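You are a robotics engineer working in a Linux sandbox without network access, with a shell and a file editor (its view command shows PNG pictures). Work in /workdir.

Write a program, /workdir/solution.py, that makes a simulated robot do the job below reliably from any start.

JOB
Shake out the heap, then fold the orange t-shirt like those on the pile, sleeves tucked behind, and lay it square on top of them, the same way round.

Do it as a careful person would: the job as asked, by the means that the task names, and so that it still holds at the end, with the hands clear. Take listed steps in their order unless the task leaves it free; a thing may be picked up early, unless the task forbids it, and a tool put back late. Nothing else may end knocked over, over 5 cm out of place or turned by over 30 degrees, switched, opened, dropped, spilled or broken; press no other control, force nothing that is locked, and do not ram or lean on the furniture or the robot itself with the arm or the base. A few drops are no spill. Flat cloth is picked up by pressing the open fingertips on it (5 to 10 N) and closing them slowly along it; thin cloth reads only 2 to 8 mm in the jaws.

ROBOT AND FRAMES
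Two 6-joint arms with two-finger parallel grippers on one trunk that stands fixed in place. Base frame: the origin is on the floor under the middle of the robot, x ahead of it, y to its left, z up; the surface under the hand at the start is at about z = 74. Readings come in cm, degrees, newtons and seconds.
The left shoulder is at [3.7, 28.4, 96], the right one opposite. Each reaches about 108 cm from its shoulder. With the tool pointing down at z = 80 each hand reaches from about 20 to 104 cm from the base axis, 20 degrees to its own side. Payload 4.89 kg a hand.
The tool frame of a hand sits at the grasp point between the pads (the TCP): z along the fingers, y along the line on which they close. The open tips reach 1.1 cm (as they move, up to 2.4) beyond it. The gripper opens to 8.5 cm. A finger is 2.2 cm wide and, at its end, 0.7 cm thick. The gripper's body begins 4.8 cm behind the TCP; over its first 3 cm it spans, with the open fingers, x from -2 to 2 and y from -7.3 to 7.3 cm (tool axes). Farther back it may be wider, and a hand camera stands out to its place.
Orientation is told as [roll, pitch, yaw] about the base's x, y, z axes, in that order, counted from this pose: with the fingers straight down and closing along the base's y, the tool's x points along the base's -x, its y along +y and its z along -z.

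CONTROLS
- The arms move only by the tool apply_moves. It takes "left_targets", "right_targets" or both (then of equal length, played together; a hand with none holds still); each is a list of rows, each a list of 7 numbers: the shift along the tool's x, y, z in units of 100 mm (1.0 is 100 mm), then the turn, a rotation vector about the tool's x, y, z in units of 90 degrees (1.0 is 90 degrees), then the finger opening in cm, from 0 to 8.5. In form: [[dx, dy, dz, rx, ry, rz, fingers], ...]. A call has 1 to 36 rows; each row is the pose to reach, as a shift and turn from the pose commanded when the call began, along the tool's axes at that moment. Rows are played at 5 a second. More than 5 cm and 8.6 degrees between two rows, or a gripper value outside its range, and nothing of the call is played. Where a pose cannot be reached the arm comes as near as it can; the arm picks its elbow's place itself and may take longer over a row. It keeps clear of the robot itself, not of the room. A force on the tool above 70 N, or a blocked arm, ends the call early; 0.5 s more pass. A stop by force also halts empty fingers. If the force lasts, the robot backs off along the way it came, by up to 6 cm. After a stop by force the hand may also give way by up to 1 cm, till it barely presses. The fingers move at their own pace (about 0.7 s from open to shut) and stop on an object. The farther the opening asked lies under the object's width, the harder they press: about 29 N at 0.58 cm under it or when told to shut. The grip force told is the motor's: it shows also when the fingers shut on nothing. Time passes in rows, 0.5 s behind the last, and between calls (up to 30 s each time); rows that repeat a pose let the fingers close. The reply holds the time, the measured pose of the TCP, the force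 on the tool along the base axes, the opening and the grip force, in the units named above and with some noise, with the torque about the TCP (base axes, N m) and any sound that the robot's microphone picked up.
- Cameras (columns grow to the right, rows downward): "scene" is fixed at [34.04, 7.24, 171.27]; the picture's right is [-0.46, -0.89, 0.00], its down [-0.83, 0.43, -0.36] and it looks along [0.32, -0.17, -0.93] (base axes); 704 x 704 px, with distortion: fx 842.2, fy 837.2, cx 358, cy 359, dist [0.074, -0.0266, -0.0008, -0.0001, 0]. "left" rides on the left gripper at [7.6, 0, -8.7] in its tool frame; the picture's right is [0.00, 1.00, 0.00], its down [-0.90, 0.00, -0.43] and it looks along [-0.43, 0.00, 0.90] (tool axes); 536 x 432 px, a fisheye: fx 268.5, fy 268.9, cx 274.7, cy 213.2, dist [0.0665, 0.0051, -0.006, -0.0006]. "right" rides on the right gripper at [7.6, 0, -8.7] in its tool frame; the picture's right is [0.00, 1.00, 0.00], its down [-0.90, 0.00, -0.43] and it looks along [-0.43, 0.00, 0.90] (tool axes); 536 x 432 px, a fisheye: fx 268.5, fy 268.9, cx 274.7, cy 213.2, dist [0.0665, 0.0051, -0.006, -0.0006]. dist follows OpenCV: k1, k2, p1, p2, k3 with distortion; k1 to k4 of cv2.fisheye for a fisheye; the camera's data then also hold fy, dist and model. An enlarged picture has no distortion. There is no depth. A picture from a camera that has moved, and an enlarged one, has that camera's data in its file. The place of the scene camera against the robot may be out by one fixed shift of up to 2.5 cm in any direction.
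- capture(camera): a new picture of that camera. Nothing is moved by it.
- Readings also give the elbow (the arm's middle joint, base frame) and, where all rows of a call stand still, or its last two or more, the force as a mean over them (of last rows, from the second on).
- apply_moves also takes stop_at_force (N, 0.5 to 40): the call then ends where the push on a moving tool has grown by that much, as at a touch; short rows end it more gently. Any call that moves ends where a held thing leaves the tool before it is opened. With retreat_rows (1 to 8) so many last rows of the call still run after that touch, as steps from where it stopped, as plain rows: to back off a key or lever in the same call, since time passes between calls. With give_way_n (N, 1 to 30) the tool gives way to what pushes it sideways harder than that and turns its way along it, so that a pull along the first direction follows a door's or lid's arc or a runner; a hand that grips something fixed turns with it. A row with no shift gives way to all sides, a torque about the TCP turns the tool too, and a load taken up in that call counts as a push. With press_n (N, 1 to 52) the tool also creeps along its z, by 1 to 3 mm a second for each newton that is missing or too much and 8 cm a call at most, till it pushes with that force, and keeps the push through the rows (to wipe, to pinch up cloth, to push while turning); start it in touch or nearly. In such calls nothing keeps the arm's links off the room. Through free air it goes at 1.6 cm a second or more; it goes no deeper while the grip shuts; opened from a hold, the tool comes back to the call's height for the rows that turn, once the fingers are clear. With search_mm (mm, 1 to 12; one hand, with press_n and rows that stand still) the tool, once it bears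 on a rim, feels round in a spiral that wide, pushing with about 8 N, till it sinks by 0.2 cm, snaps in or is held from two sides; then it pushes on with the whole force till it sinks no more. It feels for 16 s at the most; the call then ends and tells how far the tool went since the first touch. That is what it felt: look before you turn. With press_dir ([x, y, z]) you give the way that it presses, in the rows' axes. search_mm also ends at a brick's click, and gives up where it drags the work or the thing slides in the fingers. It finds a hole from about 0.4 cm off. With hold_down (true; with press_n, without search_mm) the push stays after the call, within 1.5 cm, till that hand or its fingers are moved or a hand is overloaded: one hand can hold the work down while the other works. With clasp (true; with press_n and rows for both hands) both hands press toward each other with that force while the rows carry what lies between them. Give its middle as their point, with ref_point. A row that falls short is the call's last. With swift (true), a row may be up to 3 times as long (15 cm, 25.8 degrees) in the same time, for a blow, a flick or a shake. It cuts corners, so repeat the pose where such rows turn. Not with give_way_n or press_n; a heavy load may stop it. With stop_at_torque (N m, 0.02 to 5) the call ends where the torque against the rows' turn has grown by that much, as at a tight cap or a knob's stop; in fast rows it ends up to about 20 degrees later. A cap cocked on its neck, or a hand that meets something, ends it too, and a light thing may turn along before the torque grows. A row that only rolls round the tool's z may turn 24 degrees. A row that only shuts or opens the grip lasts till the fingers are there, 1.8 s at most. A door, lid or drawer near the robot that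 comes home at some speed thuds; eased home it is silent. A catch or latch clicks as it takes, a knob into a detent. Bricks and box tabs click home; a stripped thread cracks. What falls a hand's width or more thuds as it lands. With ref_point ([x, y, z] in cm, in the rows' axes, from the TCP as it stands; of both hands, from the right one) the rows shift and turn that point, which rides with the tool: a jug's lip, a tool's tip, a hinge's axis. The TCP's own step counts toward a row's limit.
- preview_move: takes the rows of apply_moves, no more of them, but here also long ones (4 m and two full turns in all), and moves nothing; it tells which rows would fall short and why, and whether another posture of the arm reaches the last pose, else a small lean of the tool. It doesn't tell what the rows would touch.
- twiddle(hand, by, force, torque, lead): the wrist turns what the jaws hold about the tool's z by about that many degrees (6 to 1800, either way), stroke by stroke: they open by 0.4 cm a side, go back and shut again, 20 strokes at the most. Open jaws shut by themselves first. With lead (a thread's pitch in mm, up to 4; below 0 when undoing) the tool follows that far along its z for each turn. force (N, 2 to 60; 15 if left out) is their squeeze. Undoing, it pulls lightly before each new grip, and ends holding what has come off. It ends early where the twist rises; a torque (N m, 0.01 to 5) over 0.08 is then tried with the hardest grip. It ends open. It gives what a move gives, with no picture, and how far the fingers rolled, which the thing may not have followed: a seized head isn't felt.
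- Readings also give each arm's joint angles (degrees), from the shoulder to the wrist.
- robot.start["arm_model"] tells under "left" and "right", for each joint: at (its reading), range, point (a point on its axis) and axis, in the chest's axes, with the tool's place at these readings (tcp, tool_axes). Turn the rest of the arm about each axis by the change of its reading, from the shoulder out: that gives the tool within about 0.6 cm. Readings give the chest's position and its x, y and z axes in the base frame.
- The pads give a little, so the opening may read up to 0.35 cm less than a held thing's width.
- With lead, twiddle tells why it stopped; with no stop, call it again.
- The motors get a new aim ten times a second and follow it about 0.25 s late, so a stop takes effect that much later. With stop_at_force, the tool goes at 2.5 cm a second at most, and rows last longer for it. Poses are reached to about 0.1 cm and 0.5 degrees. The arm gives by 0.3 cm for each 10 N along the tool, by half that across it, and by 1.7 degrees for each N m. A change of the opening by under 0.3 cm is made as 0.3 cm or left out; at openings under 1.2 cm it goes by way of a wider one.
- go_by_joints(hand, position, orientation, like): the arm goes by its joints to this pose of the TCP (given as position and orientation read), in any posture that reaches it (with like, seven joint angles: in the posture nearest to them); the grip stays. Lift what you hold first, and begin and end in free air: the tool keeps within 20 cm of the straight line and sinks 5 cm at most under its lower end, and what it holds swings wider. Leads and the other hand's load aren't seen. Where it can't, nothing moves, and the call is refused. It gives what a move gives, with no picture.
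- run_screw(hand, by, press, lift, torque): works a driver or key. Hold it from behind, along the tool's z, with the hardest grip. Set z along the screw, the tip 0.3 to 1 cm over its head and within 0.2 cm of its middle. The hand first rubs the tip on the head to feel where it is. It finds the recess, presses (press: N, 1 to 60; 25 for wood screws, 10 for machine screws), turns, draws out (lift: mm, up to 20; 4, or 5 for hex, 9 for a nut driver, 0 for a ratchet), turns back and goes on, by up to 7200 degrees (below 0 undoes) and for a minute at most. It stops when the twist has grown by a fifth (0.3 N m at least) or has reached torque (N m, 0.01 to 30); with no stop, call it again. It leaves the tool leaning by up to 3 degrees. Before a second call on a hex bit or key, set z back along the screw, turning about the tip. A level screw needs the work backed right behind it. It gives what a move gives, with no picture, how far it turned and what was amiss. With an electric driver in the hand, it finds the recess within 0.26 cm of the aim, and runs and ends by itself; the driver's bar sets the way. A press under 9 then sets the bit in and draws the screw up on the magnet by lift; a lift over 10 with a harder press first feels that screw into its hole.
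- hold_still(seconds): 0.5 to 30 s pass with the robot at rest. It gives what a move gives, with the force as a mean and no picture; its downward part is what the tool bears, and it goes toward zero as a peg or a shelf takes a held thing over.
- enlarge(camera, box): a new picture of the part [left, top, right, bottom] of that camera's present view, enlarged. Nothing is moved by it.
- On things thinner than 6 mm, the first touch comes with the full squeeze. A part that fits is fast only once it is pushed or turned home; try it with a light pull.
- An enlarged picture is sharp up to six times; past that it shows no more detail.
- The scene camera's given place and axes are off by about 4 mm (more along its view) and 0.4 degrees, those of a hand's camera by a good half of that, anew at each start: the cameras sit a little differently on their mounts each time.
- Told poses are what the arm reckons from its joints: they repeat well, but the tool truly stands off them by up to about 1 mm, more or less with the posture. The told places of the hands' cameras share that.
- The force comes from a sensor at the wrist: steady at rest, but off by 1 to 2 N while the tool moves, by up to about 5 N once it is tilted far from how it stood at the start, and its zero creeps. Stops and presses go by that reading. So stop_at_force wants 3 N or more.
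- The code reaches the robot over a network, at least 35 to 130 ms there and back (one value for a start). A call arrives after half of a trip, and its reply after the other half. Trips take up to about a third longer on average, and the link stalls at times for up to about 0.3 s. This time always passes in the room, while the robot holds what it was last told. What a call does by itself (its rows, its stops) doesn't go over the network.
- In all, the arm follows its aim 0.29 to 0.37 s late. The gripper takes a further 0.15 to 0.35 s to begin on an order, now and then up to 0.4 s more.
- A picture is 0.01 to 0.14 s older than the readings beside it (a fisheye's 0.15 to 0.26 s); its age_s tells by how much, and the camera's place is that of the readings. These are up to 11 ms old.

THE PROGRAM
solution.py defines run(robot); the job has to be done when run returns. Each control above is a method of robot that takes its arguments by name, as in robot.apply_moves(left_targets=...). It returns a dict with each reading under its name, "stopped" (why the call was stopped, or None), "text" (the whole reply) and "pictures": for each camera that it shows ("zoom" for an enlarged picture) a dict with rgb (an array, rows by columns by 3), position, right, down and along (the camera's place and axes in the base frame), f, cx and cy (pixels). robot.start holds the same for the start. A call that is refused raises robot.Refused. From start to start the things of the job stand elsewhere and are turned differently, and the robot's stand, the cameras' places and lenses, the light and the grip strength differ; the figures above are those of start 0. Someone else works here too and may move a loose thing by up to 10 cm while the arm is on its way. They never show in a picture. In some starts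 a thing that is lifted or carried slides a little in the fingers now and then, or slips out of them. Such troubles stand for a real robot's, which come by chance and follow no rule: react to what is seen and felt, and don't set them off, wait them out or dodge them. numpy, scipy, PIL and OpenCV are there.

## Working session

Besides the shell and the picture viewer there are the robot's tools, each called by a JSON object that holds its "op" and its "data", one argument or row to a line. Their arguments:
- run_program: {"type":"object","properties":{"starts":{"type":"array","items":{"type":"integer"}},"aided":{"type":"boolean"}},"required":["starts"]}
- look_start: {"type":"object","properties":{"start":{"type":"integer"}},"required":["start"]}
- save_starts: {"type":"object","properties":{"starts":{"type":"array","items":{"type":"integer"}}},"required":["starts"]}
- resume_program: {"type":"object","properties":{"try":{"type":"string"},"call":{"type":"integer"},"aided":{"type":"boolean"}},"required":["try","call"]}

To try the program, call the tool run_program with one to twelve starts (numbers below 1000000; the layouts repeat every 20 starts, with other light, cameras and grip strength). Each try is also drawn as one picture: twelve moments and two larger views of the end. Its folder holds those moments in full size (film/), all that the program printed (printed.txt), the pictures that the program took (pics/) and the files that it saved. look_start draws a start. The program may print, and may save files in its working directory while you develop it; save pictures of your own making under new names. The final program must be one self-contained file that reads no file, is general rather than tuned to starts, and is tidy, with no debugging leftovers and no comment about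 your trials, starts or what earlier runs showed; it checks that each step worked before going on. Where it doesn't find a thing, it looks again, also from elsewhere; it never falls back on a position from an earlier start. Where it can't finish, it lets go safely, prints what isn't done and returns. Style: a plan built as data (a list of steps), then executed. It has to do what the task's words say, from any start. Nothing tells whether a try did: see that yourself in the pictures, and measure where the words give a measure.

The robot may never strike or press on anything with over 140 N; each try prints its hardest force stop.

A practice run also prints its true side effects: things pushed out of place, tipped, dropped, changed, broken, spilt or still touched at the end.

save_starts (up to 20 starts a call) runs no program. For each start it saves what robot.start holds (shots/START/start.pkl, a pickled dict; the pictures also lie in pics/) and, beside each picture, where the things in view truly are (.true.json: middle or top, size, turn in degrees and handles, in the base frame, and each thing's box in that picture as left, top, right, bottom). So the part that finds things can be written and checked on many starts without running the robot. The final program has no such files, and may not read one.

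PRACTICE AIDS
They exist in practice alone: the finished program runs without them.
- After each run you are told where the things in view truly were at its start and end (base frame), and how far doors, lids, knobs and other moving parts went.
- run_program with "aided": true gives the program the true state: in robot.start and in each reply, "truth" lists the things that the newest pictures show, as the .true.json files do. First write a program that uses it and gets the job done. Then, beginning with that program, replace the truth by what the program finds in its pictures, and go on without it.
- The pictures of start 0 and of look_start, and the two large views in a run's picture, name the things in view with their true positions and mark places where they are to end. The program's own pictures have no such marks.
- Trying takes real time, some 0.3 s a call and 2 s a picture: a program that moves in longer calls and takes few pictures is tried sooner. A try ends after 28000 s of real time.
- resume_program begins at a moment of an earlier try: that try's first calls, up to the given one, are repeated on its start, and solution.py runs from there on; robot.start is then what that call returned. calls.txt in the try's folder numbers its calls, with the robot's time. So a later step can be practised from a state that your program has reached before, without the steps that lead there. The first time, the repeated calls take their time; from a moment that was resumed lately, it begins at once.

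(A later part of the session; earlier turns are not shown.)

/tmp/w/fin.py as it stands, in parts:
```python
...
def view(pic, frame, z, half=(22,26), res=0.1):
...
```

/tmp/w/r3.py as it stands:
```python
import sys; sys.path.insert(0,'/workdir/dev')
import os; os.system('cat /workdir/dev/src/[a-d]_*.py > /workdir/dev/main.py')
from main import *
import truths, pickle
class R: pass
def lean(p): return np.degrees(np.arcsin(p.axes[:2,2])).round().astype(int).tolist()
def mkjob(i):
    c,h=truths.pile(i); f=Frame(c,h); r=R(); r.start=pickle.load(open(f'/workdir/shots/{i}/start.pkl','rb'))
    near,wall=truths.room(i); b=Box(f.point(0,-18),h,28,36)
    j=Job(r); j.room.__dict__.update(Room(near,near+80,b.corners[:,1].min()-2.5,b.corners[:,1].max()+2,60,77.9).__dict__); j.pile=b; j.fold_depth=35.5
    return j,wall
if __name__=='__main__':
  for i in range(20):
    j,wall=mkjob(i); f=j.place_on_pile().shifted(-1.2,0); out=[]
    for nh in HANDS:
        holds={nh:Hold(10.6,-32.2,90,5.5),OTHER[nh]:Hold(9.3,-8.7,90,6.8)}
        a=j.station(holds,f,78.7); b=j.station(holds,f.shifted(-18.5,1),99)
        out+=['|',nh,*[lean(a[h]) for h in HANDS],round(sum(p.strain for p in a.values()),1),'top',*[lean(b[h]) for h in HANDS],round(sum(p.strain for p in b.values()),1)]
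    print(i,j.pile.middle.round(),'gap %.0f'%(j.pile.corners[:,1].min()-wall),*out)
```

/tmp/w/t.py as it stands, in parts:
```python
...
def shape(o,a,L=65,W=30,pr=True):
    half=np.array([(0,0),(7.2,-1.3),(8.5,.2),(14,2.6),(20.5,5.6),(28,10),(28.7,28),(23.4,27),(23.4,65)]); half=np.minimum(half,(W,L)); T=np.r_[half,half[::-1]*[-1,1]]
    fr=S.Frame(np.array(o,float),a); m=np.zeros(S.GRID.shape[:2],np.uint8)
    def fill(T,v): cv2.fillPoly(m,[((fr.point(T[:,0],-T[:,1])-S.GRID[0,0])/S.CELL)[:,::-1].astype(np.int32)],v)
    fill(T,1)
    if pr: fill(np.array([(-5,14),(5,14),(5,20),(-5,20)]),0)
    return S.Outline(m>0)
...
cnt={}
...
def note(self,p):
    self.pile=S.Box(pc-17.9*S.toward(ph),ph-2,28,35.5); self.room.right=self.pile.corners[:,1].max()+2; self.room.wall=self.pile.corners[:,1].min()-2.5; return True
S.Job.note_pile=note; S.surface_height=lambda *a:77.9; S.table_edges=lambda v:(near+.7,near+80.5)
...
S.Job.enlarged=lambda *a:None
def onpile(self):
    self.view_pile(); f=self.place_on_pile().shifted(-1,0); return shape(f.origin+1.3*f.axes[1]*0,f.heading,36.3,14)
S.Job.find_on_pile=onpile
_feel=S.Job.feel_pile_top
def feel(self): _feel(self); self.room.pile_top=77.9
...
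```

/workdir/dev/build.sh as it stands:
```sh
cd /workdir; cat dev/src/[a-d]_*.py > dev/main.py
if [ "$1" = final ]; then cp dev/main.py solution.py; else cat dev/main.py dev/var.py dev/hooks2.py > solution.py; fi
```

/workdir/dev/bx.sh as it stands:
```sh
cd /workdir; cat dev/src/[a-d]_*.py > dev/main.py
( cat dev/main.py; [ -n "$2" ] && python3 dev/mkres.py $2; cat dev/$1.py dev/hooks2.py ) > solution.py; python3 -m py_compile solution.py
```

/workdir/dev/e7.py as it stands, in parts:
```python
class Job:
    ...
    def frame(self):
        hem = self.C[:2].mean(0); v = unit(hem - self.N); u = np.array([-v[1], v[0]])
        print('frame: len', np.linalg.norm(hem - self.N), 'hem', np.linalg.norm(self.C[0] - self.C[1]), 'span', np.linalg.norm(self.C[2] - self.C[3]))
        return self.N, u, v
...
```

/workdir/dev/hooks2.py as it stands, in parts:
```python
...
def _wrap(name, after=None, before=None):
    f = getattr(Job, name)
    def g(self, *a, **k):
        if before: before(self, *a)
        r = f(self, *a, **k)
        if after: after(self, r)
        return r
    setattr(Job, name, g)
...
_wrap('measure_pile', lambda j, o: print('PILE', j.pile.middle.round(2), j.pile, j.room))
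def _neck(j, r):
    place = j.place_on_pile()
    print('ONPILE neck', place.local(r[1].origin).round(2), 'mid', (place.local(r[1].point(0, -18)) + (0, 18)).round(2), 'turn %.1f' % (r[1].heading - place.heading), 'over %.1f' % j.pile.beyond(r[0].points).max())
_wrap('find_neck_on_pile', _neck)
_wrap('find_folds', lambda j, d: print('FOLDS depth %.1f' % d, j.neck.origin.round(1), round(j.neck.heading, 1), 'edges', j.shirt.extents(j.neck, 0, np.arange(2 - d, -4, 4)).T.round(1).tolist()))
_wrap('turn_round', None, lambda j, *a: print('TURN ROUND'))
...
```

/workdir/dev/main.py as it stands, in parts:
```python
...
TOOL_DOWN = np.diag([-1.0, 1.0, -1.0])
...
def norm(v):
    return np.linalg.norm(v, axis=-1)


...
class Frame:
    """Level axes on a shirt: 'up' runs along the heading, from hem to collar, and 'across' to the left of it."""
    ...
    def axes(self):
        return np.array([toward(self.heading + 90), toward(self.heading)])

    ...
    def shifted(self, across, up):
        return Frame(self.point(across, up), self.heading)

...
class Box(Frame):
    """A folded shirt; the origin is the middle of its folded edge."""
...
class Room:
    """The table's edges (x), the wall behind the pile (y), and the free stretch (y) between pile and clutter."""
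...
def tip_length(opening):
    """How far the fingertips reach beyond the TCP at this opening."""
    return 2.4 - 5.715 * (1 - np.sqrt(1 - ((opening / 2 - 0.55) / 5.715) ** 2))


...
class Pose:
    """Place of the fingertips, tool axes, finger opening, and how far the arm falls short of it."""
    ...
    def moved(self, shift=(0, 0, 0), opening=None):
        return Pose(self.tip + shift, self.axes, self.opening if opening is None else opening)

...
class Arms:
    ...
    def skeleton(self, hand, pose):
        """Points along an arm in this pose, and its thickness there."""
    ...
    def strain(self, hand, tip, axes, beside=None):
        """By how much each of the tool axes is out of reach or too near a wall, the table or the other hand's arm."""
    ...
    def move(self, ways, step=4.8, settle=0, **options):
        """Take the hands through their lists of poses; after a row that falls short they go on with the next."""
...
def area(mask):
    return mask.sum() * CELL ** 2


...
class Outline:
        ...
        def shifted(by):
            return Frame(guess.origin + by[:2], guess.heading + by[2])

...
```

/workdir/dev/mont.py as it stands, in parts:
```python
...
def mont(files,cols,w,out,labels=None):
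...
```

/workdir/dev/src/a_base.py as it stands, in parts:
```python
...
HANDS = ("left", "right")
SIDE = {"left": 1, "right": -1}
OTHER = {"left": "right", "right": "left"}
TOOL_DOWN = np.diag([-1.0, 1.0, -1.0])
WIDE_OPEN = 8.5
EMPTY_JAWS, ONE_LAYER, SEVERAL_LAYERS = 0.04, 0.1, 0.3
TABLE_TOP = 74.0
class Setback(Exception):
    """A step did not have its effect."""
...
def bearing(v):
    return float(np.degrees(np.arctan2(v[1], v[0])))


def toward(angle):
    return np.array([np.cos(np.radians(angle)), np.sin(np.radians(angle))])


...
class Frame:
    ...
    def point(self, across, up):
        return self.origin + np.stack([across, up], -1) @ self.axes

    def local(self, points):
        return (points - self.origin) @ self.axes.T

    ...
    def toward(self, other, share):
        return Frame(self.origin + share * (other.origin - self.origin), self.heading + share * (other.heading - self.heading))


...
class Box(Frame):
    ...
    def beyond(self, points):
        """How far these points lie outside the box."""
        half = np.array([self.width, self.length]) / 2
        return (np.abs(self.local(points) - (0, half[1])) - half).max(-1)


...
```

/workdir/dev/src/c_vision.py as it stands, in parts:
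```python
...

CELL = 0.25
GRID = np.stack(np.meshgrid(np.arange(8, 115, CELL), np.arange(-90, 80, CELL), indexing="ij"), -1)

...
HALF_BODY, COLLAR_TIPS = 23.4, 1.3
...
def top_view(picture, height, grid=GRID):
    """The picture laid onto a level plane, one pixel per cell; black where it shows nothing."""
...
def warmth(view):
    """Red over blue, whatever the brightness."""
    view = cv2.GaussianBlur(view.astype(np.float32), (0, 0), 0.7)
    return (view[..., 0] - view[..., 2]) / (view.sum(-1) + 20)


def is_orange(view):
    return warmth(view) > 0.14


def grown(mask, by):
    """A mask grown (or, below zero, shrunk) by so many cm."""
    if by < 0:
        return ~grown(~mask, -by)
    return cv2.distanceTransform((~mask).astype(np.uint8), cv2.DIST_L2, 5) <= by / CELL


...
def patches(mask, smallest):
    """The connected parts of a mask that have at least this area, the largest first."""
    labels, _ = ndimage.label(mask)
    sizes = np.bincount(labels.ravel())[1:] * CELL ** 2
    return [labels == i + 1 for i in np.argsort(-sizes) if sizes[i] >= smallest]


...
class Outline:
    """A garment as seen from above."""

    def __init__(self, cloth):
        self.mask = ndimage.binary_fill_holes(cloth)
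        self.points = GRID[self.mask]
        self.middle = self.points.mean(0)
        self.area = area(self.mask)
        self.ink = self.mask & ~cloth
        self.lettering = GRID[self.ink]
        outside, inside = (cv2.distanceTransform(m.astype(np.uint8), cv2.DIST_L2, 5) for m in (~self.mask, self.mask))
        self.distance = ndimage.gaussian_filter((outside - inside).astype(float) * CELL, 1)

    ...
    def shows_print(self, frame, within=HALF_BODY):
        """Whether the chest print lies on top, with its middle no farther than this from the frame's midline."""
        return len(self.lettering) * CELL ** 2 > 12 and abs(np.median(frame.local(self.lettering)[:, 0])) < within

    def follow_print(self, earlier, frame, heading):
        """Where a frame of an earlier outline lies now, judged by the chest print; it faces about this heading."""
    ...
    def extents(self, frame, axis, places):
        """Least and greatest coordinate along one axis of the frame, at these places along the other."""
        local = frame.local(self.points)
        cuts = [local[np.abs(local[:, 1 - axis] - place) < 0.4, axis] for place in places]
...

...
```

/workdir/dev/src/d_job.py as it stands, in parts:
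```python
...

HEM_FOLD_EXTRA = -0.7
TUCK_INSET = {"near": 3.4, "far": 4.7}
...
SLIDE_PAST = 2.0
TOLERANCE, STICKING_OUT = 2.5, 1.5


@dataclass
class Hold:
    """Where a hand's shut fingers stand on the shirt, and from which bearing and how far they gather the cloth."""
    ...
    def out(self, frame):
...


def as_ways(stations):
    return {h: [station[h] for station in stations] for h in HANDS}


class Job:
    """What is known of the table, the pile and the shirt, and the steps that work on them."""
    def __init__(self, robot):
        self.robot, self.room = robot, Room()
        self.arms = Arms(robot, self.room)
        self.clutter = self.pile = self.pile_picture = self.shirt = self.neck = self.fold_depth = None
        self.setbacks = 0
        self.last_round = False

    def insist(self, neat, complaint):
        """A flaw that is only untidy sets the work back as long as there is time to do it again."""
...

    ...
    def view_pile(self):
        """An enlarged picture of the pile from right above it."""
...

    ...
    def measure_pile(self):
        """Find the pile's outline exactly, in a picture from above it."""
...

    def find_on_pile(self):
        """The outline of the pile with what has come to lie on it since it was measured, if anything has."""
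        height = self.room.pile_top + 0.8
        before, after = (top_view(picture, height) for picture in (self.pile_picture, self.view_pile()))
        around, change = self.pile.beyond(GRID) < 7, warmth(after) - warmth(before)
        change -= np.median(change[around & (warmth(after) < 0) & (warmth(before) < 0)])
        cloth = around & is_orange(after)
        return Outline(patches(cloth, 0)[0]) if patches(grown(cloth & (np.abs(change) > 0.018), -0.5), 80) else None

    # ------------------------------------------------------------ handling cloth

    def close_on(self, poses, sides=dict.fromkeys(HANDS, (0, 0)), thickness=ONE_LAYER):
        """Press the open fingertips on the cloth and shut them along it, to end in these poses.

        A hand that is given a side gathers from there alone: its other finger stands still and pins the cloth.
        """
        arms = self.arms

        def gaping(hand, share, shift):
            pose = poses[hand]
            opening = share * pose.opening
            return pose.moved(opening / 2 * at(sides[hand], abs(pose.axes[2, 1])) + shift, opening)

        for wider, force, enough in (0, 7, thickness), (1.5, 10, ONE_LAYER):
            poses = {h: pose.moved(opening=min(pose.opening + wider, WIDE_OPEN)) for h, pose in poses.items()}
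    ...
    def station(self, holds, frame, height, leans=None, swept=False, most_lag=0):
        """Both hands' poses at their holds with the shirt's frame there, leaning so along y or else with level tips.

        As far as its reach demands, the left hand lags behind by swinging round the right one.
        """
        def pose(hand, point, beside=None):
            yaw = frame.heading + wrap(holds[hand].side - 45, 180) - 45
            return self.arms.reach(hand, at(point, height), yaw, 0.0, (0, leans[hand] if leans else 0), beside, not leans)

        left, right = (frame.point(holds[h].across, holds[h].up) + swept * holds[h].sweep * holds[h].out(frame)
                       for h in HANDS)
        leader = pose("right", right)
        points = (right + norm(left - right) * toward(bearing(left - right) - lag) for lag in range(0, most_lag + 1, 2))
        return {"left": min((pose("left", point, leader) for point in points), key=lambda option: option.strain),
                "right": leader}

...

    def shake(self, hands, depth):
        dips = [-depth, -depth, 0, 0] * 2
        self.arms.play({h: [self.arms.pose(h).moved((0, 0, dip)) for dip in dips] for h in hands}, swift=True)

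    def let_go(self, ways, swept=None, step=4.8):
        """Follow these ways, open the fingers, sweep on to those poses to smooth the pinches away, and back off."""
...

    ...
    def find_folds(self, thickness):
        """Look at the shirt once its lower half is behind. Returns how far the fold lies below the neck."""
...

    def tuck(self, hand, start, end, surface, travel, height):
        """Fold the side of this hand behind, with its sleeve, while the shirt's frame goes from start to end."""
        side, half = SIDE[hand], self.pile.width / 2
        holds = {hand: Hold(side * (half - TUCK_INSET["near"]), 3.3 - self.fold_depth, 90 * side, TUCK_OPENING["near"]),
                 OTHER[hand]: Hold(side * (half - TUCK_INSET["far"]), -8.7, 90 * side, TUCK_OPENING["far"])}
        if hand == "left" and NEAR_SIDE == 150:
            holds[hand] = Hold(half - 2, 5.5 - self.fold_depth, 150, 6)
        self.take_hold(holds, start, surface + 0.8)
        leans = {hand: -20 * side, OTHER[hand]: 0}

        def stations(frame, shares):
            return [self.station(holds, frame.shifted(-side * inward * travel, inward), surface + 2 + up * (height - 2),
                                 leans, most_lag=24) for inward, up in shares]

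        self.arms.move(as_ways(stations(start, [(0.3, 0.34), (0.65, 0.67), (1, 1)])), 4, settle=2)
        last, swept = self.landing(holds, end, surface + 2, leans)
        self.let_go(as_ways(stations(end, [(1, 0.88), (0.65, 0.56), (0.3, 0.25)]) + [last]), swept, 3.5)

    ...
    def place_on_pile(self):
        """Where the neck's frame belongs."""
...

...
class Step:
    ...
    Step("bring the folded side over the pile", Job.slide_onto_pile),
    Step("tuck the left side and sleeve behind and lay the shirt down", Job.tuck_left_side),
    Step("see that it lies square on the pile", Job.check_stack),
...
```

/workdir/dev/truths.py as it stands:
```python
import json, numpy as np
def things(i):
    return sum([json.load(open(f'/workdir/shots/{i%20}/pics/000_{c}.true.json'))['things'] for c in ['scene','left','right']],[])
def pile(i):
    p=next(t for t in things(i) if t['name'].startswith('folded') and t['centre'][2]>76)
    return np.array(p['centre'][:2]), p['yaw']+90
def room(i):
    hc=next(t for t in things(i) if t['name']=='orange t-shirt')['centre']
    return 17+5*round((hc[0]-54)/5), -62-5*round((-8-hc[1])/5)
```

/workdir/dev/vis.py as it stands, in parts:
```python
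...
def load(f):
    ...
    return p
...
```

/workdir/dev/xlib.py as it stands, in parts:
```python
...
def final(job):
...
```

View /tmp/w/a.png

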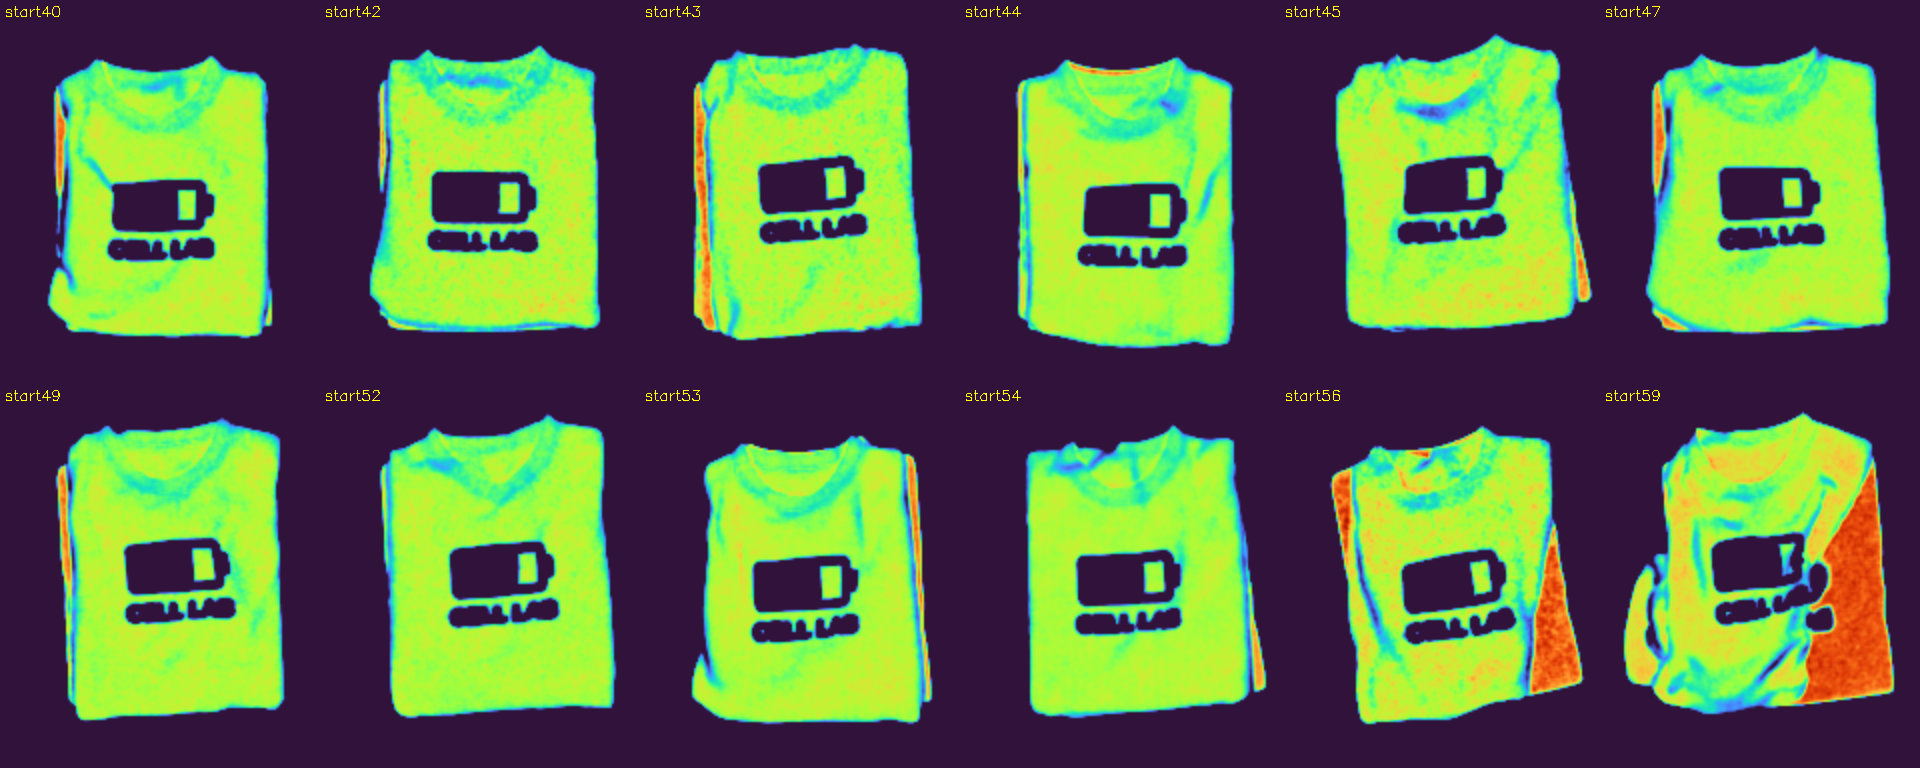

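```bash
cd /workdir; cat > /tmp/w/r4.py <<'EOF'
from r3 import *
j,w=mkjob(9); a=j.arms
def P(p,o,op): 
    ax=Rotation.from_euler('xyz',o,degrees=True).as_matrix()@TOOL_DOWN; return Pose(np.array(p)+tip_length(op)*ax[:,2],ax,op)
def clear(L,R):
    b1,r1=a.skeleton('left',L); b2,r2=a.skeleton('right',R); D=norm(b1[:,None]-b2)-r1[:,None]-r2; i=np.unravel_index(D.argmin(),D.shape); return round(D.min(),1),np.array(i)/9, a.strain('left',L.tip,L.axes[None],R).round(1)
print(clear(P([25.6,-37.1,101.4],[-12,11,-3],5.4),P([49.4,-39.5,98],[0,0,-1],6.7)))
print(clear(P([25.7,-37.1,100.5],[-13,13,-3],5.4),P([49.4,-39.4,94.4],[0,0,-1],6.7)))
f=j.place_on_pile().shifted(-1.57,-0.41)
holds={'left':Hold(10.6,-32.9,90,5.5),'right':Hold(9.3,-8.7,90,6.8)}
for z in 25,16,7,0:
    s=j.station(holds,f,78.7+z); print(z,lean(s['left']),s['left'].strain,clear(s['left'],s['right']))
EOF
cd /tmp/w; python3 r4.py; cd /workdir; grep -h "out of reach" runs/024*/printed.txt | grep -v "row 1 (row" | cut -c1-330; for s in 44 53 56 40 42 47; do grep -A9 'STEP bring' runs/024_start$s/printed.txt | tail -5 | head -3| cut -c1-200; done
```

```text
(np.float64(1.1), array([0.66666667, 0.55555556]), array([2.9]))
(np.float64(0.9), array([1.44444444, 0.55555556]), array([3.3]))
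25 [-4, -8] 0 (np.float64(3.2), array([0.66666667, 4.22222222]), array([0.]))
16 [-4, -8] 0.5199528037891084 (np.float64(3.4), array([0.66666667, 0.55555556]), array([0.7]))
7 [-42, -22] 0 (np.float64(3.5), array([0.66666667, 3.        ]), array([0.]))
0 [-23, -27] 0 (np.float64(3.3), array([0.66666667, 0.55555556]), array([0.]))
   #131 rows 19 t 306.4 +5.0 real 3 L [25.6, -37.1, 101.4] [-12, 11, -3] o5.44 F[0.3, 0.3, 1.4] R [49.4, -39.5, 98.0] [0, 0, -1] o6.72 F[0.6, -1.4, -0.7]   left hand out of reach, approached as far as the arm can: row 16 (row 16: the arm would meet the other arm; short by 3.4 cm and 7.0 degrees)
   #102 rows 4 t 221.8 +1.5 real 7 L [37.2, -6.1, 77.0] [0, 0, -90] o6.55 F[-0.4, 0.5, 1.6] R [63.6, -12.6, 77.2] [0, 0, 0] o5.47 F[-0.1, 0.2, 0.9]  
   #103 rows 8 t 224.8 +3.0 real 34 L [40.5, -6.2, 77.2] [0, 0, -90] o0.79 F[-2.7, 1.1, 10.3] R [63.6, -9.8, 77.1] [0, 0, 0] o0.68 F[-1.2, -0.5, 8.1] {'press_n': 7} 
   #104 rows 21 t 230.6 +5.8 real 80 L [37.1, -59.6, 81.4] [15, -47, -101] o0.68 F[-2.6, 0.9, 2.8] R [60.1, -66.1, 81.7] [-24, -2, -4] o0.65 F[0.2, 1.1, 0.2]  
   #144 rows 4 t 323.9 +1.5 real 5 L [38.0, -2.0, 77.0] [0, 0, -91] o6.53 F[0.4, 1.1, 1.7] R [64.1, -6.8, 77.1] [0, 0, -1] o5.47 F[-0.1, -0.6, 0.8]  
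   #145 rows 8 t 327.3 +3.4 real 40 L [41.3, -2.2, 77.3] [0, 0, -91] o0.84 F[-1.9, 1.9, 9.1] R [64.2, -4.1, 77.2] [0, 0, -1] o0.72 F[0.2, -2.4, 6.5] {'press_n': 7} 
   #146 rows 20 t 332.7 +5.4 real 52 L [28.0, -51.3, 81.4] [0, -44, -90] o0.79 F[3.1, 5.8, 11.5] R [51.0, -53.4, 81.5] [-28, 0, 0] o0.67 F[0.6, 0.1, 1.0]  
   #112 rows 4 t 243.3 +1.4 real 7 L [37.9, -3.6, 76.9] [0, 0, -88] o6.53 F[0.4, 0.6, 0.2] R [64.5, -13.0, 77.2] [0, 0, 2] o5.43 F[-0.6, -0.3, 1.3]  
   #113 rows 8 t 246.7 +3.4 real 46 L [41.2, -3.7, 76.8] [0, 0, -88] o0.60 F[-0.7, 0.7, 6.9] R [64.4, -10.4, 77.1] [0, 0, 2] o0.81 F[-0.6, -2.9, 7.3] {'press_n': 7} 
   #114 rows 23 t 252.6 +5.9 real 78 L [30.8, -60.9, 81.2] [5, -48, -97] o0.56 F[0.2, 2.2, 5.7] R [52.9, -70.8, 81.9] [-24, -2, -4] o0.72 F[-1.0, 1.2, -0.1]  
   #175 rows 4 t 410.0 +1.6 real 4 L [37.8, -4.8, 76.9] [0, 0, -89] o6.72 F[0.2, 0.0, 1.5] R [63.4, -8.3, 77.2] [0, 0, 0] o5.49 F[-0.3, 0.2, 1.0]  
   #176 rows 8 t 413.0 +3.0 real 23 L [41.2, -4.9, 77.3] [0, 0, -89] o1.09 F[-1.5, 0.1, 7.8] R [63.4, -5.6, 77.3] [0, -1, 1] o0.81 F[0.4, -2.1, 7.0] {'press_n': 7} 
   #177 rows 19 t 418.1 +5.1 real 46 L [37.8, -54.3, 81.8] [3, -36, -90] o0.92 F[-0.9, 2.4, 5.9] R [60.2, -55.2, 81.6] [-28, 1, 1] o0.67 F[-0.5, 2.3, 2.1]  
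   #112 rows 4 t 246.5 +1.5 real 8 L [37.8, -1.7, 77.0] [0, 0, -90] o6.56 F[-1.0, -0.5, 2.3] R [64.0, -6.0, 77.2] [0, 0, 0] o5.48 F[-1.1, 0.5, 1.0]  
   #113 rows 8 t 249.9 +3.4 real 51 L [41.0, -1.8, 77.5] [0, 0, -90] o0.65 F[-2.4, 0.8, 10.4] R [64.2, -3.3, 77.3] [0, 0, 0] o0.65 F[-1.9, -1.3, 8.7] {'press_n': 7} 
   #114 rows 21 t 255.6 +5.7 real 86 L [27.7, -51.3, 81.4] [-4, -41, -94] o0.51 F[-0.6, 1.6, 4.0] R [50.0, -55.9, 81.7] [-24, -2, -5] o0.65 F[0.8, 1.8, 2.6]  
   #112 rows 4 t 253.8 +1.5 real 8 L [38.1, -6.6, 77.0] [0, 0, -90] o6.42 F[-0.1, -0.1, 0.6] R [63.1, -11.6, 77.1] [0, 0, 0] o5.43 F[0.1, -1.3, 0.9]  
   #113 rows 8 t 257.0 +3.2 real 46 L [41.4, -6.8, 77.2] [0, 0, -90] o0.84 F[-0.3, 1.1, 8.0] R [63.2, -8.8, 77.2] [0, 0, 0] o0.68 F[-0.9, -2.8, 7.5] {'press_n': 7} 
   #114 rows 20 t 262.3 +5.3 real 74 L [28.7, -57.0, 81.4] [-2, -44, -93] o0.80 F[0.2, 0.3, 2.5] R [50.2, -61.2, 81.7] [-24, -2, -4] o0.65 F[0.3, 0.6, 0.8]  
```

```bash
cd /workdir; python3 - <<'EOF'
p='dev/src/d_job.py'; s=open(p).read()
def rep(a,b,n=1):
    global s
    assert s.count(a)>=1,a
    s=s.replace(a,b) if n==0 else s.replace(a,b,n)
def cut(a,b,new):
    global s
    i=s.index(a); j=s.index(b,i); s=s[:i]+new+s[j:]
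cut('HEM_FOLD_EXTRA','TOLERANCE,','''HEM_FOLD_EXTRA = -0.3
SLIDE_PAST = 1.7
''')
cut('    def find_on_pile(self):','    # ------------------------------------------------------------ handling','''    def find_on_pile(self):
        """The outline of the shirt on the pile, told from the pile by its shade, if it lies there."""
        height = self.room.pile_top + 0.8
        before, after = (warmth(top_view(picture, height)) for picture in (self.pile_picture, self.view_pile()))
        around, inside = self.pile.beyond(GRID) < 7, self.pile.beyond(GRID) < -3
        shade = np.median(before[inside]) + np.median((after - before)[around & (after < 0) & (before < 0)])
        orange = around & (after > ORANGE)
        self.stack = next(map(Outline, patches(orange, 500)), None)
        other = ndimage.binary_fill_holes(orange & (np.abs(after - shade) > 0.018))
        return next((Outline(patch, ~orange) for patch in patches(grown(grown(other, -0.6), 0.6), 100)), None)

    def look_on_pile(self):
        """Follow the shirt onto the pile. Returns how far its middle lies to the left of and beyond its place."""
        earlier, self.shirt = self.shirt, self.find_on_pile()
        if not self.shirt or not self.shirt.shows_print(self.pile, 13):
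            raise Setback("the shirt does not lie face up on the pile")
        self.neck = self.shirt.follow_print(earlier, self.neck, self.pile.heading)
        return self.place_on_pile().local(self.neck.point(0, -self.fold_depth / 2)) + (0, self.fold_depth / 2)

    def place_on_pile(self):
        """Where the frame of the shirt's neck belongs."""
        return self.pile.shifted(0, (self.pile.length + self.fold_depth - COLLAR_TIPS) / 2)

''')
rep("self.shirt = self.neck = self.fold_depth = None","self.stack = None\n        self.shirt = self.neck = self.fold_depth = self.offset = None")
cut('''        left, right = (frame.point(holds[h]''','    def shake(self','''        points = {h: frame.point(hold.across, hold.up) + swept * hold.sweep * hold.out(frame) for h, hold in holds.items()}
        poses = {"right": pose("right", points["right"])}
        if "left" in holds:
            line = points["left"] - points["right"]
            options = [pose("left", points["right"] + norm(line) * toward(bearing(line) - lag), poses["right"])
                       for lag in range(0, most_lag + 1, 2)]
            poses["left"] = min(options, key=lambda option: option.strain)
        return poses

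    def take_hold(self, holds, frame, height):
        """Pinch the holds through all their layers."""
        poses = {h: pose.moved(opening=holds[h].opening) for h, pose in self.station(holds, frame, height).items()}
        self.arms.move({h: [pose.moved(-back * pose.axes[:, 2]) for back in (22, 7)] for h, pose in poses.items()})
        self.close_on(poses, {h: hold.out(frame) for h, hold in holds.items()}, SEVERAL_LAYERS)

    def landing(self, holds, frame, height, leans):
        """The stations at which the holds are let go, and at which their sweeps end."""
        stations = [self.station(holds, frame, height, leans, swept) for swept in (False, True)]
        for pose in (pose for station in stations for pose in station.values()):
            pose.tip[2] += FINGER_WIDTH / 2 * abs(pose.axes[2, 0])
        return stations

''')
rep("for station in stations] for h in HANDS}","for station in stations] for h in stations[0]}")
cut('    def tuck(self','@dataclass\nclass Step','''    def tuck(self, hand, holds, start, end, surface, travel, height):
        """Fold the side of this hand behind, with its sleeve, while the shirt's frame goes from start to end."""
        side = SIDE[hand]
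        leans = {hand: -20 * side, OTHER[hand]: 0}

        def stations(frame, shares):
            return [self.station(holds, frame.shifted(-side * inward * travel, inward), surface + 2 + up * (height - 2),
                                 leans, most_lag=24) for inward, up in shares]

        self.take_hold(holds, start, surface + 0.8)
        self.arms.move(as_ways(stations(start, [(0.3, 0.34), (0.65, 0.67), (1, 1)])), 4, settle=2)
        last, swept = self.landing(holds, end, surface + 2, leans)
        self.let_go(as_ways(stations(end, [(1, 0.88), (0.65, 0.56), (0.3, 0.25)]) + [last]), swept, 3.5)

    def right_edge(self):
        """How far the shirt reaches to the right of its midline, from the fold up to the shoulder."""
        return -self.shirt.extents(self.neck, 0, np.arange(3 - self.fold_depth, -5))[:, 0]

    def check_right_edge(self):
        self.insist(np.abs(self.right_edge() - self.pile.width / 2).max() < TOLERANCE, "the right side is not straight")

    def tuck_right_side(self):
        half = self.pile.width / 2
        holds = {"left": Hold(4.6 - half, -8.7, -90, 6.8), "right": Hold(3.2 - half, 3.3 - self.fold_depth, -90, 5.5)}
        self.tuck("right", holds, self.neck, self.neck.shifted(-1, 0), TABLE_TOP, 22, 26)
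        self.fold_depth = self.find_folds(1.6)
        self.check_right_edge()

    def slide_onto_pile(self):
        """Carry the folded side over the pile, as far as the left hand reaches; the open side trails."""
        self.measure_pile()
        top, leans = self.room.pile_top, dict.fromkeys(HANDS, -24)
        edge = self.right_edge()
        holds = {"left": Hold(6.3 - edge[:4].mean(), 5.2 - self.fold_depth, 180, 6.2),
                 "right": Hold(4.3 - edge[-4:].mean(), -6.5, -90, 5.5, 1.8)}
        for short in range(12):
            goal = self.place_on_pile().shifted(short - SLIDE_PAST, 0)
            last, swept = self.landing(holds, goal, top + 1.9, leans)
            if not last["left"].strain and not swept["left"].strain:
                break
        self.take_hold(holds, self.neck, TABLE_TOP + 1.2)
        start = self.neck.shifted(-3, 0)
        distance = norm(goal.origin - start.origin)
        stations = [self.station(holds, start, TABLE_TOP + 4)]
        stations += [self.station(holds, goal.toward(start, min(rest / distance, 0.8)), top + 7.5, leans, most_lag=8)
                     for rest in (27, 18, 9)]
        self.let_go(as_ways(stations + [last]), swept, 3.2)

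    def draw_into_place(self):
        """With the right hand alone, draw the folded side on until it lies along the pile's edge."""
        top, leans = self.room.pile_top, {"right": -24}
        goal = self.place_on_pile().shifted(-SLIDE_PAST, 0)
        self.offset = self.look_on_pile()
        for _ in range(2):
            if self.offset[0] < 0.2:
                break
            holds = {"right": Hold(4.3 - np.median(self.right_edge()), -1 - self.fold_depth / 2, -90, 5.5, 1.8)}
            self.take_hold(holds, self.neck, top + 1.2)
            last, swept = self.landing(holds, goal, top + 1.9, leans)
            self.let_go(as_ways([self.station(holds, self.neck, top + 1.9), last]), swept, 1.5)
            self.offset = self.look_on_pile()
        if norm(self.offset) > 5:
            raise Setback("the shirt has not come to lie over the pile")
        self.check_right_edge()

    def tuck_left_side(self):
        half, depth, top = self.pile.width / 2, self.fold_depth, self.room.pile_top
        across, up = self.offset
        start = self.place_on_pile().shifted(min(across, -1.2), up)
        holds = {"left": Hold(half - 2.7, 3.3 - depth, 90, 5.5), "right": Hold(half - 3.6, -8.7, 90, 6.8)}
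        corner = self.station(holds, start, top + 0.8)["left"]
        if corner.strain or abs(corner.axes[2, 1]) > 0.04:
            holds["left"] = Hold(half - 2.4, 5.5 - depth, 150, 6)
        self.tuck("left", holds, start, start.shifted(0.3 - min(across, 0), -up / 2), top, 18.5, 21)

    def check_stack(self):
        self.look_on_pile()
        shirt, pile = self.shirt, self.pile
        box, stack = shirt.box(), self.stack.box()
        bare = grown(self.stack.mask & ~shirt.mask, -TOLERANCE / 2).any()
        over = max(stack.width - pile.width, stack.length - pile.length) > TOLERANCE
        self.insist(not bare and not over, "it does not lie square on the pile")
        self.insist(max(abs(box.width - pile.width), abs(box.length - pile.length)) < TOLERANCE, "it has not the pile's size")
        self.insist(box.beyond(shirt.points).max() < STICKING_OUT, "something sticks out")


''')
rep('''    Step("tuck the left side and''','''    Step("draw it to the pile's edge", Job.draw_into_place),
    Step("tuck the left side and''')
open(p,'w').write(s)
p='dev/src/c_vision.py'; s=open(p).read()
rep("warmth(view) > 0.14","warmth(view) > ORANGE")
rep("CELL = 0.25\n","ORANGE = 0.14\nCELL = 0.25\n")
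rep("    def __init__(self, cloth):","    def __init__(self, cloth, ink=None):")
rep("self.ink = self.mask & ~cloth","self.ink = self.mask & (~cloth if ink is None else ink)")
open(p,'w').write(s)
p='dev/src/a_base.py'; s=open(p).read()
rep("WIDE_OPEN = 8.5","WIDE_OPEN, FINGER_WIDTH = 8.5, 2.2")
open(p,'w').write(s)
p='dev/hooks2.py'; s=open(p).read()
cut("def _neck(j, r):","_wrap('find_folds'","""def _neck(j, r):
    b, u = j.shirt.box(), j.stack.box(); d = cv2.distanceTransform((j.stack.mask & ~j.shirt.mask).astype(np.uint8), cv2.DIST_L2, 5).max() * CELL * 2
    print('ONPILE mid', r.round(1), 'turn %.1f' % (j.neck.heading - j.pile.heading), 'edge', j.right_edge()[::5].round(1), 'box %.1f x %.1f' % (b.width, b.length), 'stack %.1f x %.1f' % (u.width, u.length), 'bare %.1f out %.1f' % (d, b.beyond(j.shirt.points).max()))
_wrap('look_on_pile', _neck)
""")
open(p,'w').write(s)
p='/tmp/w/t.py'; s=open(p).read()
cut("def onpile","S.Job.find_on_pile=","""def onpile(self):
    k=cnt['p']=cnt.get('p',0)+1
    self.view_pile(); f=self.place_on_pile().shifted(4 if k==1 and st in (4,16,19) else -1.5,0); self.stack=shape(f.origin+1.3*f.axes[1]*0,f.heading,36.3,14); return self.stack
""")
s=s.replace("min()-2.5","min()-2")
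open(p,'w').write(s)
EOF
cat > dev/var.py <<'EOF'

STRICT = False
LAST_ROUND_AFTER_S = 200
def configure(robot): pass
EOF
sh dev/build.sh; bash /tmp/w/fk.sh 0 19 16 4 2 9 7 13; ls runs/013_start19/*.pkl
```

```text
== 0
   #104 rows 7 t 239.6 +2.1 real 0 L [32.5, -50.7, 92.7] [0, -28, -90] o4.30  R [61.6, -54.0, 91.9] [-32, 0, 0] o4.30    !! WALL r3 right body 0.7
   #107 rows 18 t 248.8 +4.3 real 0 L [34.7, -36.7, 87.7] [0, 0, 0] o5.50  R [59.7, -37.6, 87.3] [0, 0, 0] o6.80    !! ARMS r13 w3-fore 0.7
The shirt lies folded on the pile.
== 19
   #108 rows 4 t 251.3 +1.5 real 0 R [42.4, -69.0, 81.1] [0, 0, 0] o5.50    !! WALL r2 right body 0.7
   #109 rows 8 t 253.6 +2.3 real 0 R [42.5, -66.3, 81.2] [0, 0, 0] o0.70  {'press_n': 7}  !! WALL r0 right body 0.7
   #111 rows 7 t 257.4 +2.1 real 0 R [42.0, -68.8, 91.9] [-32, 0, 0] o4.30    !! WALL r3 right body 0.9
The shirt lies folded on the pile.
== 16
   #104 rows 8 t 241.6 +2.3 real 0 L [26.9, -55.9, 91.0] [-4, -49, -94] o4.30  R [54.3, -65.8, 92.5] [-24, -2, -5] o4.30    !! ARMS r6 w2-sh 1.1
The shirt lies folded on the pile.
== 4
   #114 rows 19 t 265.0 +4.5 real 0 L [36.2, -44.2, 87.6] [0, -4, -5] o5.50  R [61.7, -47.2, 87.3] [0, 0, -5] o6.80    !! IK left r14 [ 35. -44. 103.] err 29.8 q [64. 81.  2. 52. 93. 59.]
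The shirt lies folded on the pile.
== 2
The shirt lies folded on the pile.
== 9
   #104 rows 8 t 239.6 +2.3 real 0 L [25.8, -49.7, 91.3] [-22, -40, -84] o4.30  R [51.8, -56.0, 92.2] [-28, -1, -2] o4.30    !! ARMS r7 w3-w2 1.6
The shirt lies folded on the pile.
== 7
   #104 rows 7 t 239.4 +2.1 real 0 L [25.5, -50.8, 91.0] [-21, -45, -86] o4.30  R [51.3, -59.6, 92.5] [-24, -2, -5] o4.30    !! WALL r3 right body -0.1
   #110 rows 11 t 255.7 +2.9 real 0 L [28.3, -55.7, 100.6] [22, -40, -133] o0.70  R [50.3, -60.0, 101.2] [-11, -9, -4] o0.70    !! WALL r8 right body 1.0
The shirt lies folded on the pile.
== 13
   #104 rows 7 t 240.0 +2.1 real 0 L [25.5, -47.0, 91.8] [-18, -36, -85] o4.30  R [52.2, -51.8, 91.9] [-32, -1, -1] o4.30    !! ARMS r6 w3-w2 1.0
The shirt lies folded on the pile.
runs/013_start19/look01_shakeout.pkl
runs/013_start19/look02_shakeout.pkl
runs/013_start19/look03_shakeout.pkl
runs/013_start19/look04_openup.pkl
runs/013_start19/look05_openup.pkl
runs/013_start19/look06_layflat.pkl
runs/013_start19/look07_foldlowerhalf.pkl
runs/013_start19/look08_tucksideleft.pkl
runs/013_start19/look09_tucksideright.pkl
runs/013_start19/look10_layonpile.pkl
runs/013_start19/look11_final.pkl
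```

```bash
cd /workdir; python3 - <<'EOF'
p='dev/src/d_job.py'; s=open(p).read()
a='''        self.arms.move({h: [pose.moved(-back * pose.axes[:, 2]) for back in (22, 7)] for h, pose in poses.items()})
'''
b='''        aside = {"left": (0, 10, 0), "right": (0, 0, 0)}
        self.arms.move({h: [pose.moved(aside[h] - 20 * pose.axes[:, 2]), pose.moved(-7 * pose.axes[:, 2])]
                        for h, pose in poses.items()})
'''
assert a in s; open(p,'w').write(s.replace(a,b))
EOF
sh dev/build.sh; bash /tmp/w/fk.sh 0 4 | grep -v '#104'
cat > /tmp/w/chk.py <<'EOF'
import sys,glob,pickle,re; sys.path[:0]=['/workdir/dev','/tmp/w']
from main import *
from mont import mont
import fin
ims=[];labs=[]
for d in sorted(sum([glob.glob(f'/workdir/runs/{a}_*') for a in sys.argv[1].split(',')],[]),key=lambda f:int(f.split('start')[1])):
    fs=sorted(glob.glob(d+'/look*final.pkl'))
    if not fs: continue
    f=fs[-int(sys.argv[2])]
    D=pickle.load(open(f,'rb')); j=Job.__new__(Job); j.room=Room(**D['room']); j.pile=Box(**D['pile']); j.pile_picture=D['before']; j.view_pile=lambda:D['pics']['zoom']
    j.shirt=j.find_on_pile()
    b, u = j.shirt.box(), j.stack.box(); dd = cv2.distanceTransform((j.stack.mask & ~j.shirt.mask).astype(np.uint8), cv2.DIST_L2, 5).max() * CELL * 2
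    print(d[-11:],'box %.1f x %.1f' % (b.width, b.length),'head %.1f'%(b.heading-j.pile.heading), 'stack %.1f x %.1f' % (u.width, u.length), 'bare %.1f out %.1f' % (dd, b.beyond(j.shirt.points).max()),'fill %.2f'%(j.shirt.area/b.width/b.length),'ink',area(j.shirt.ink))
    im,P=fin.view(D['pics']['zoom'],Frame(j.pile.middle,j.pile.heading),j.room.pile_top+.8)
    for c in cv2.findContours(j.shirt.mask.astype(np.uint8),cv2.RETR_EXTERNAL,cv2.CHAIN_APPROX_NONE)[0]: cv2.polylines(im,[P(GRID[c[:,0,1],c[:,0,0]])],True,(0,255,255),1)
    cv2.polylines(im,[P(b.corners)],True,(0,255,0),1); ims.append(im); labs.append(d[-11:])
    j.view_pile=lambda:D['before']; assert j.find_on_pile() is None
mont(ims,6,330,'/tmp/w/a.png',labs)
EOF
python3 /tmp/w/chk.py 024 1;  sh dev/bx.sh x5 runs/013_start19/look07_foldlowerhalf.pkl
```

```text
== 0
The shirt lies folded on the pile.
== 4
The shirt lies folded on the pile.
024_start40 box 26.9 x 35.2 head -0.2 stack 26.9 x 35.4 bare 0.5 out 0.8 fill 0.96 ink 68.625Traceback (most recent call last):
  File "/tmp/w/chk.py", line 17, in <module>
    j.view_pile=lambda:D['before']; assert j.find_on_pile() is None
                                           ^^^^^^^^^^^^^^^^^^^^^^^^
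AssertionError
```

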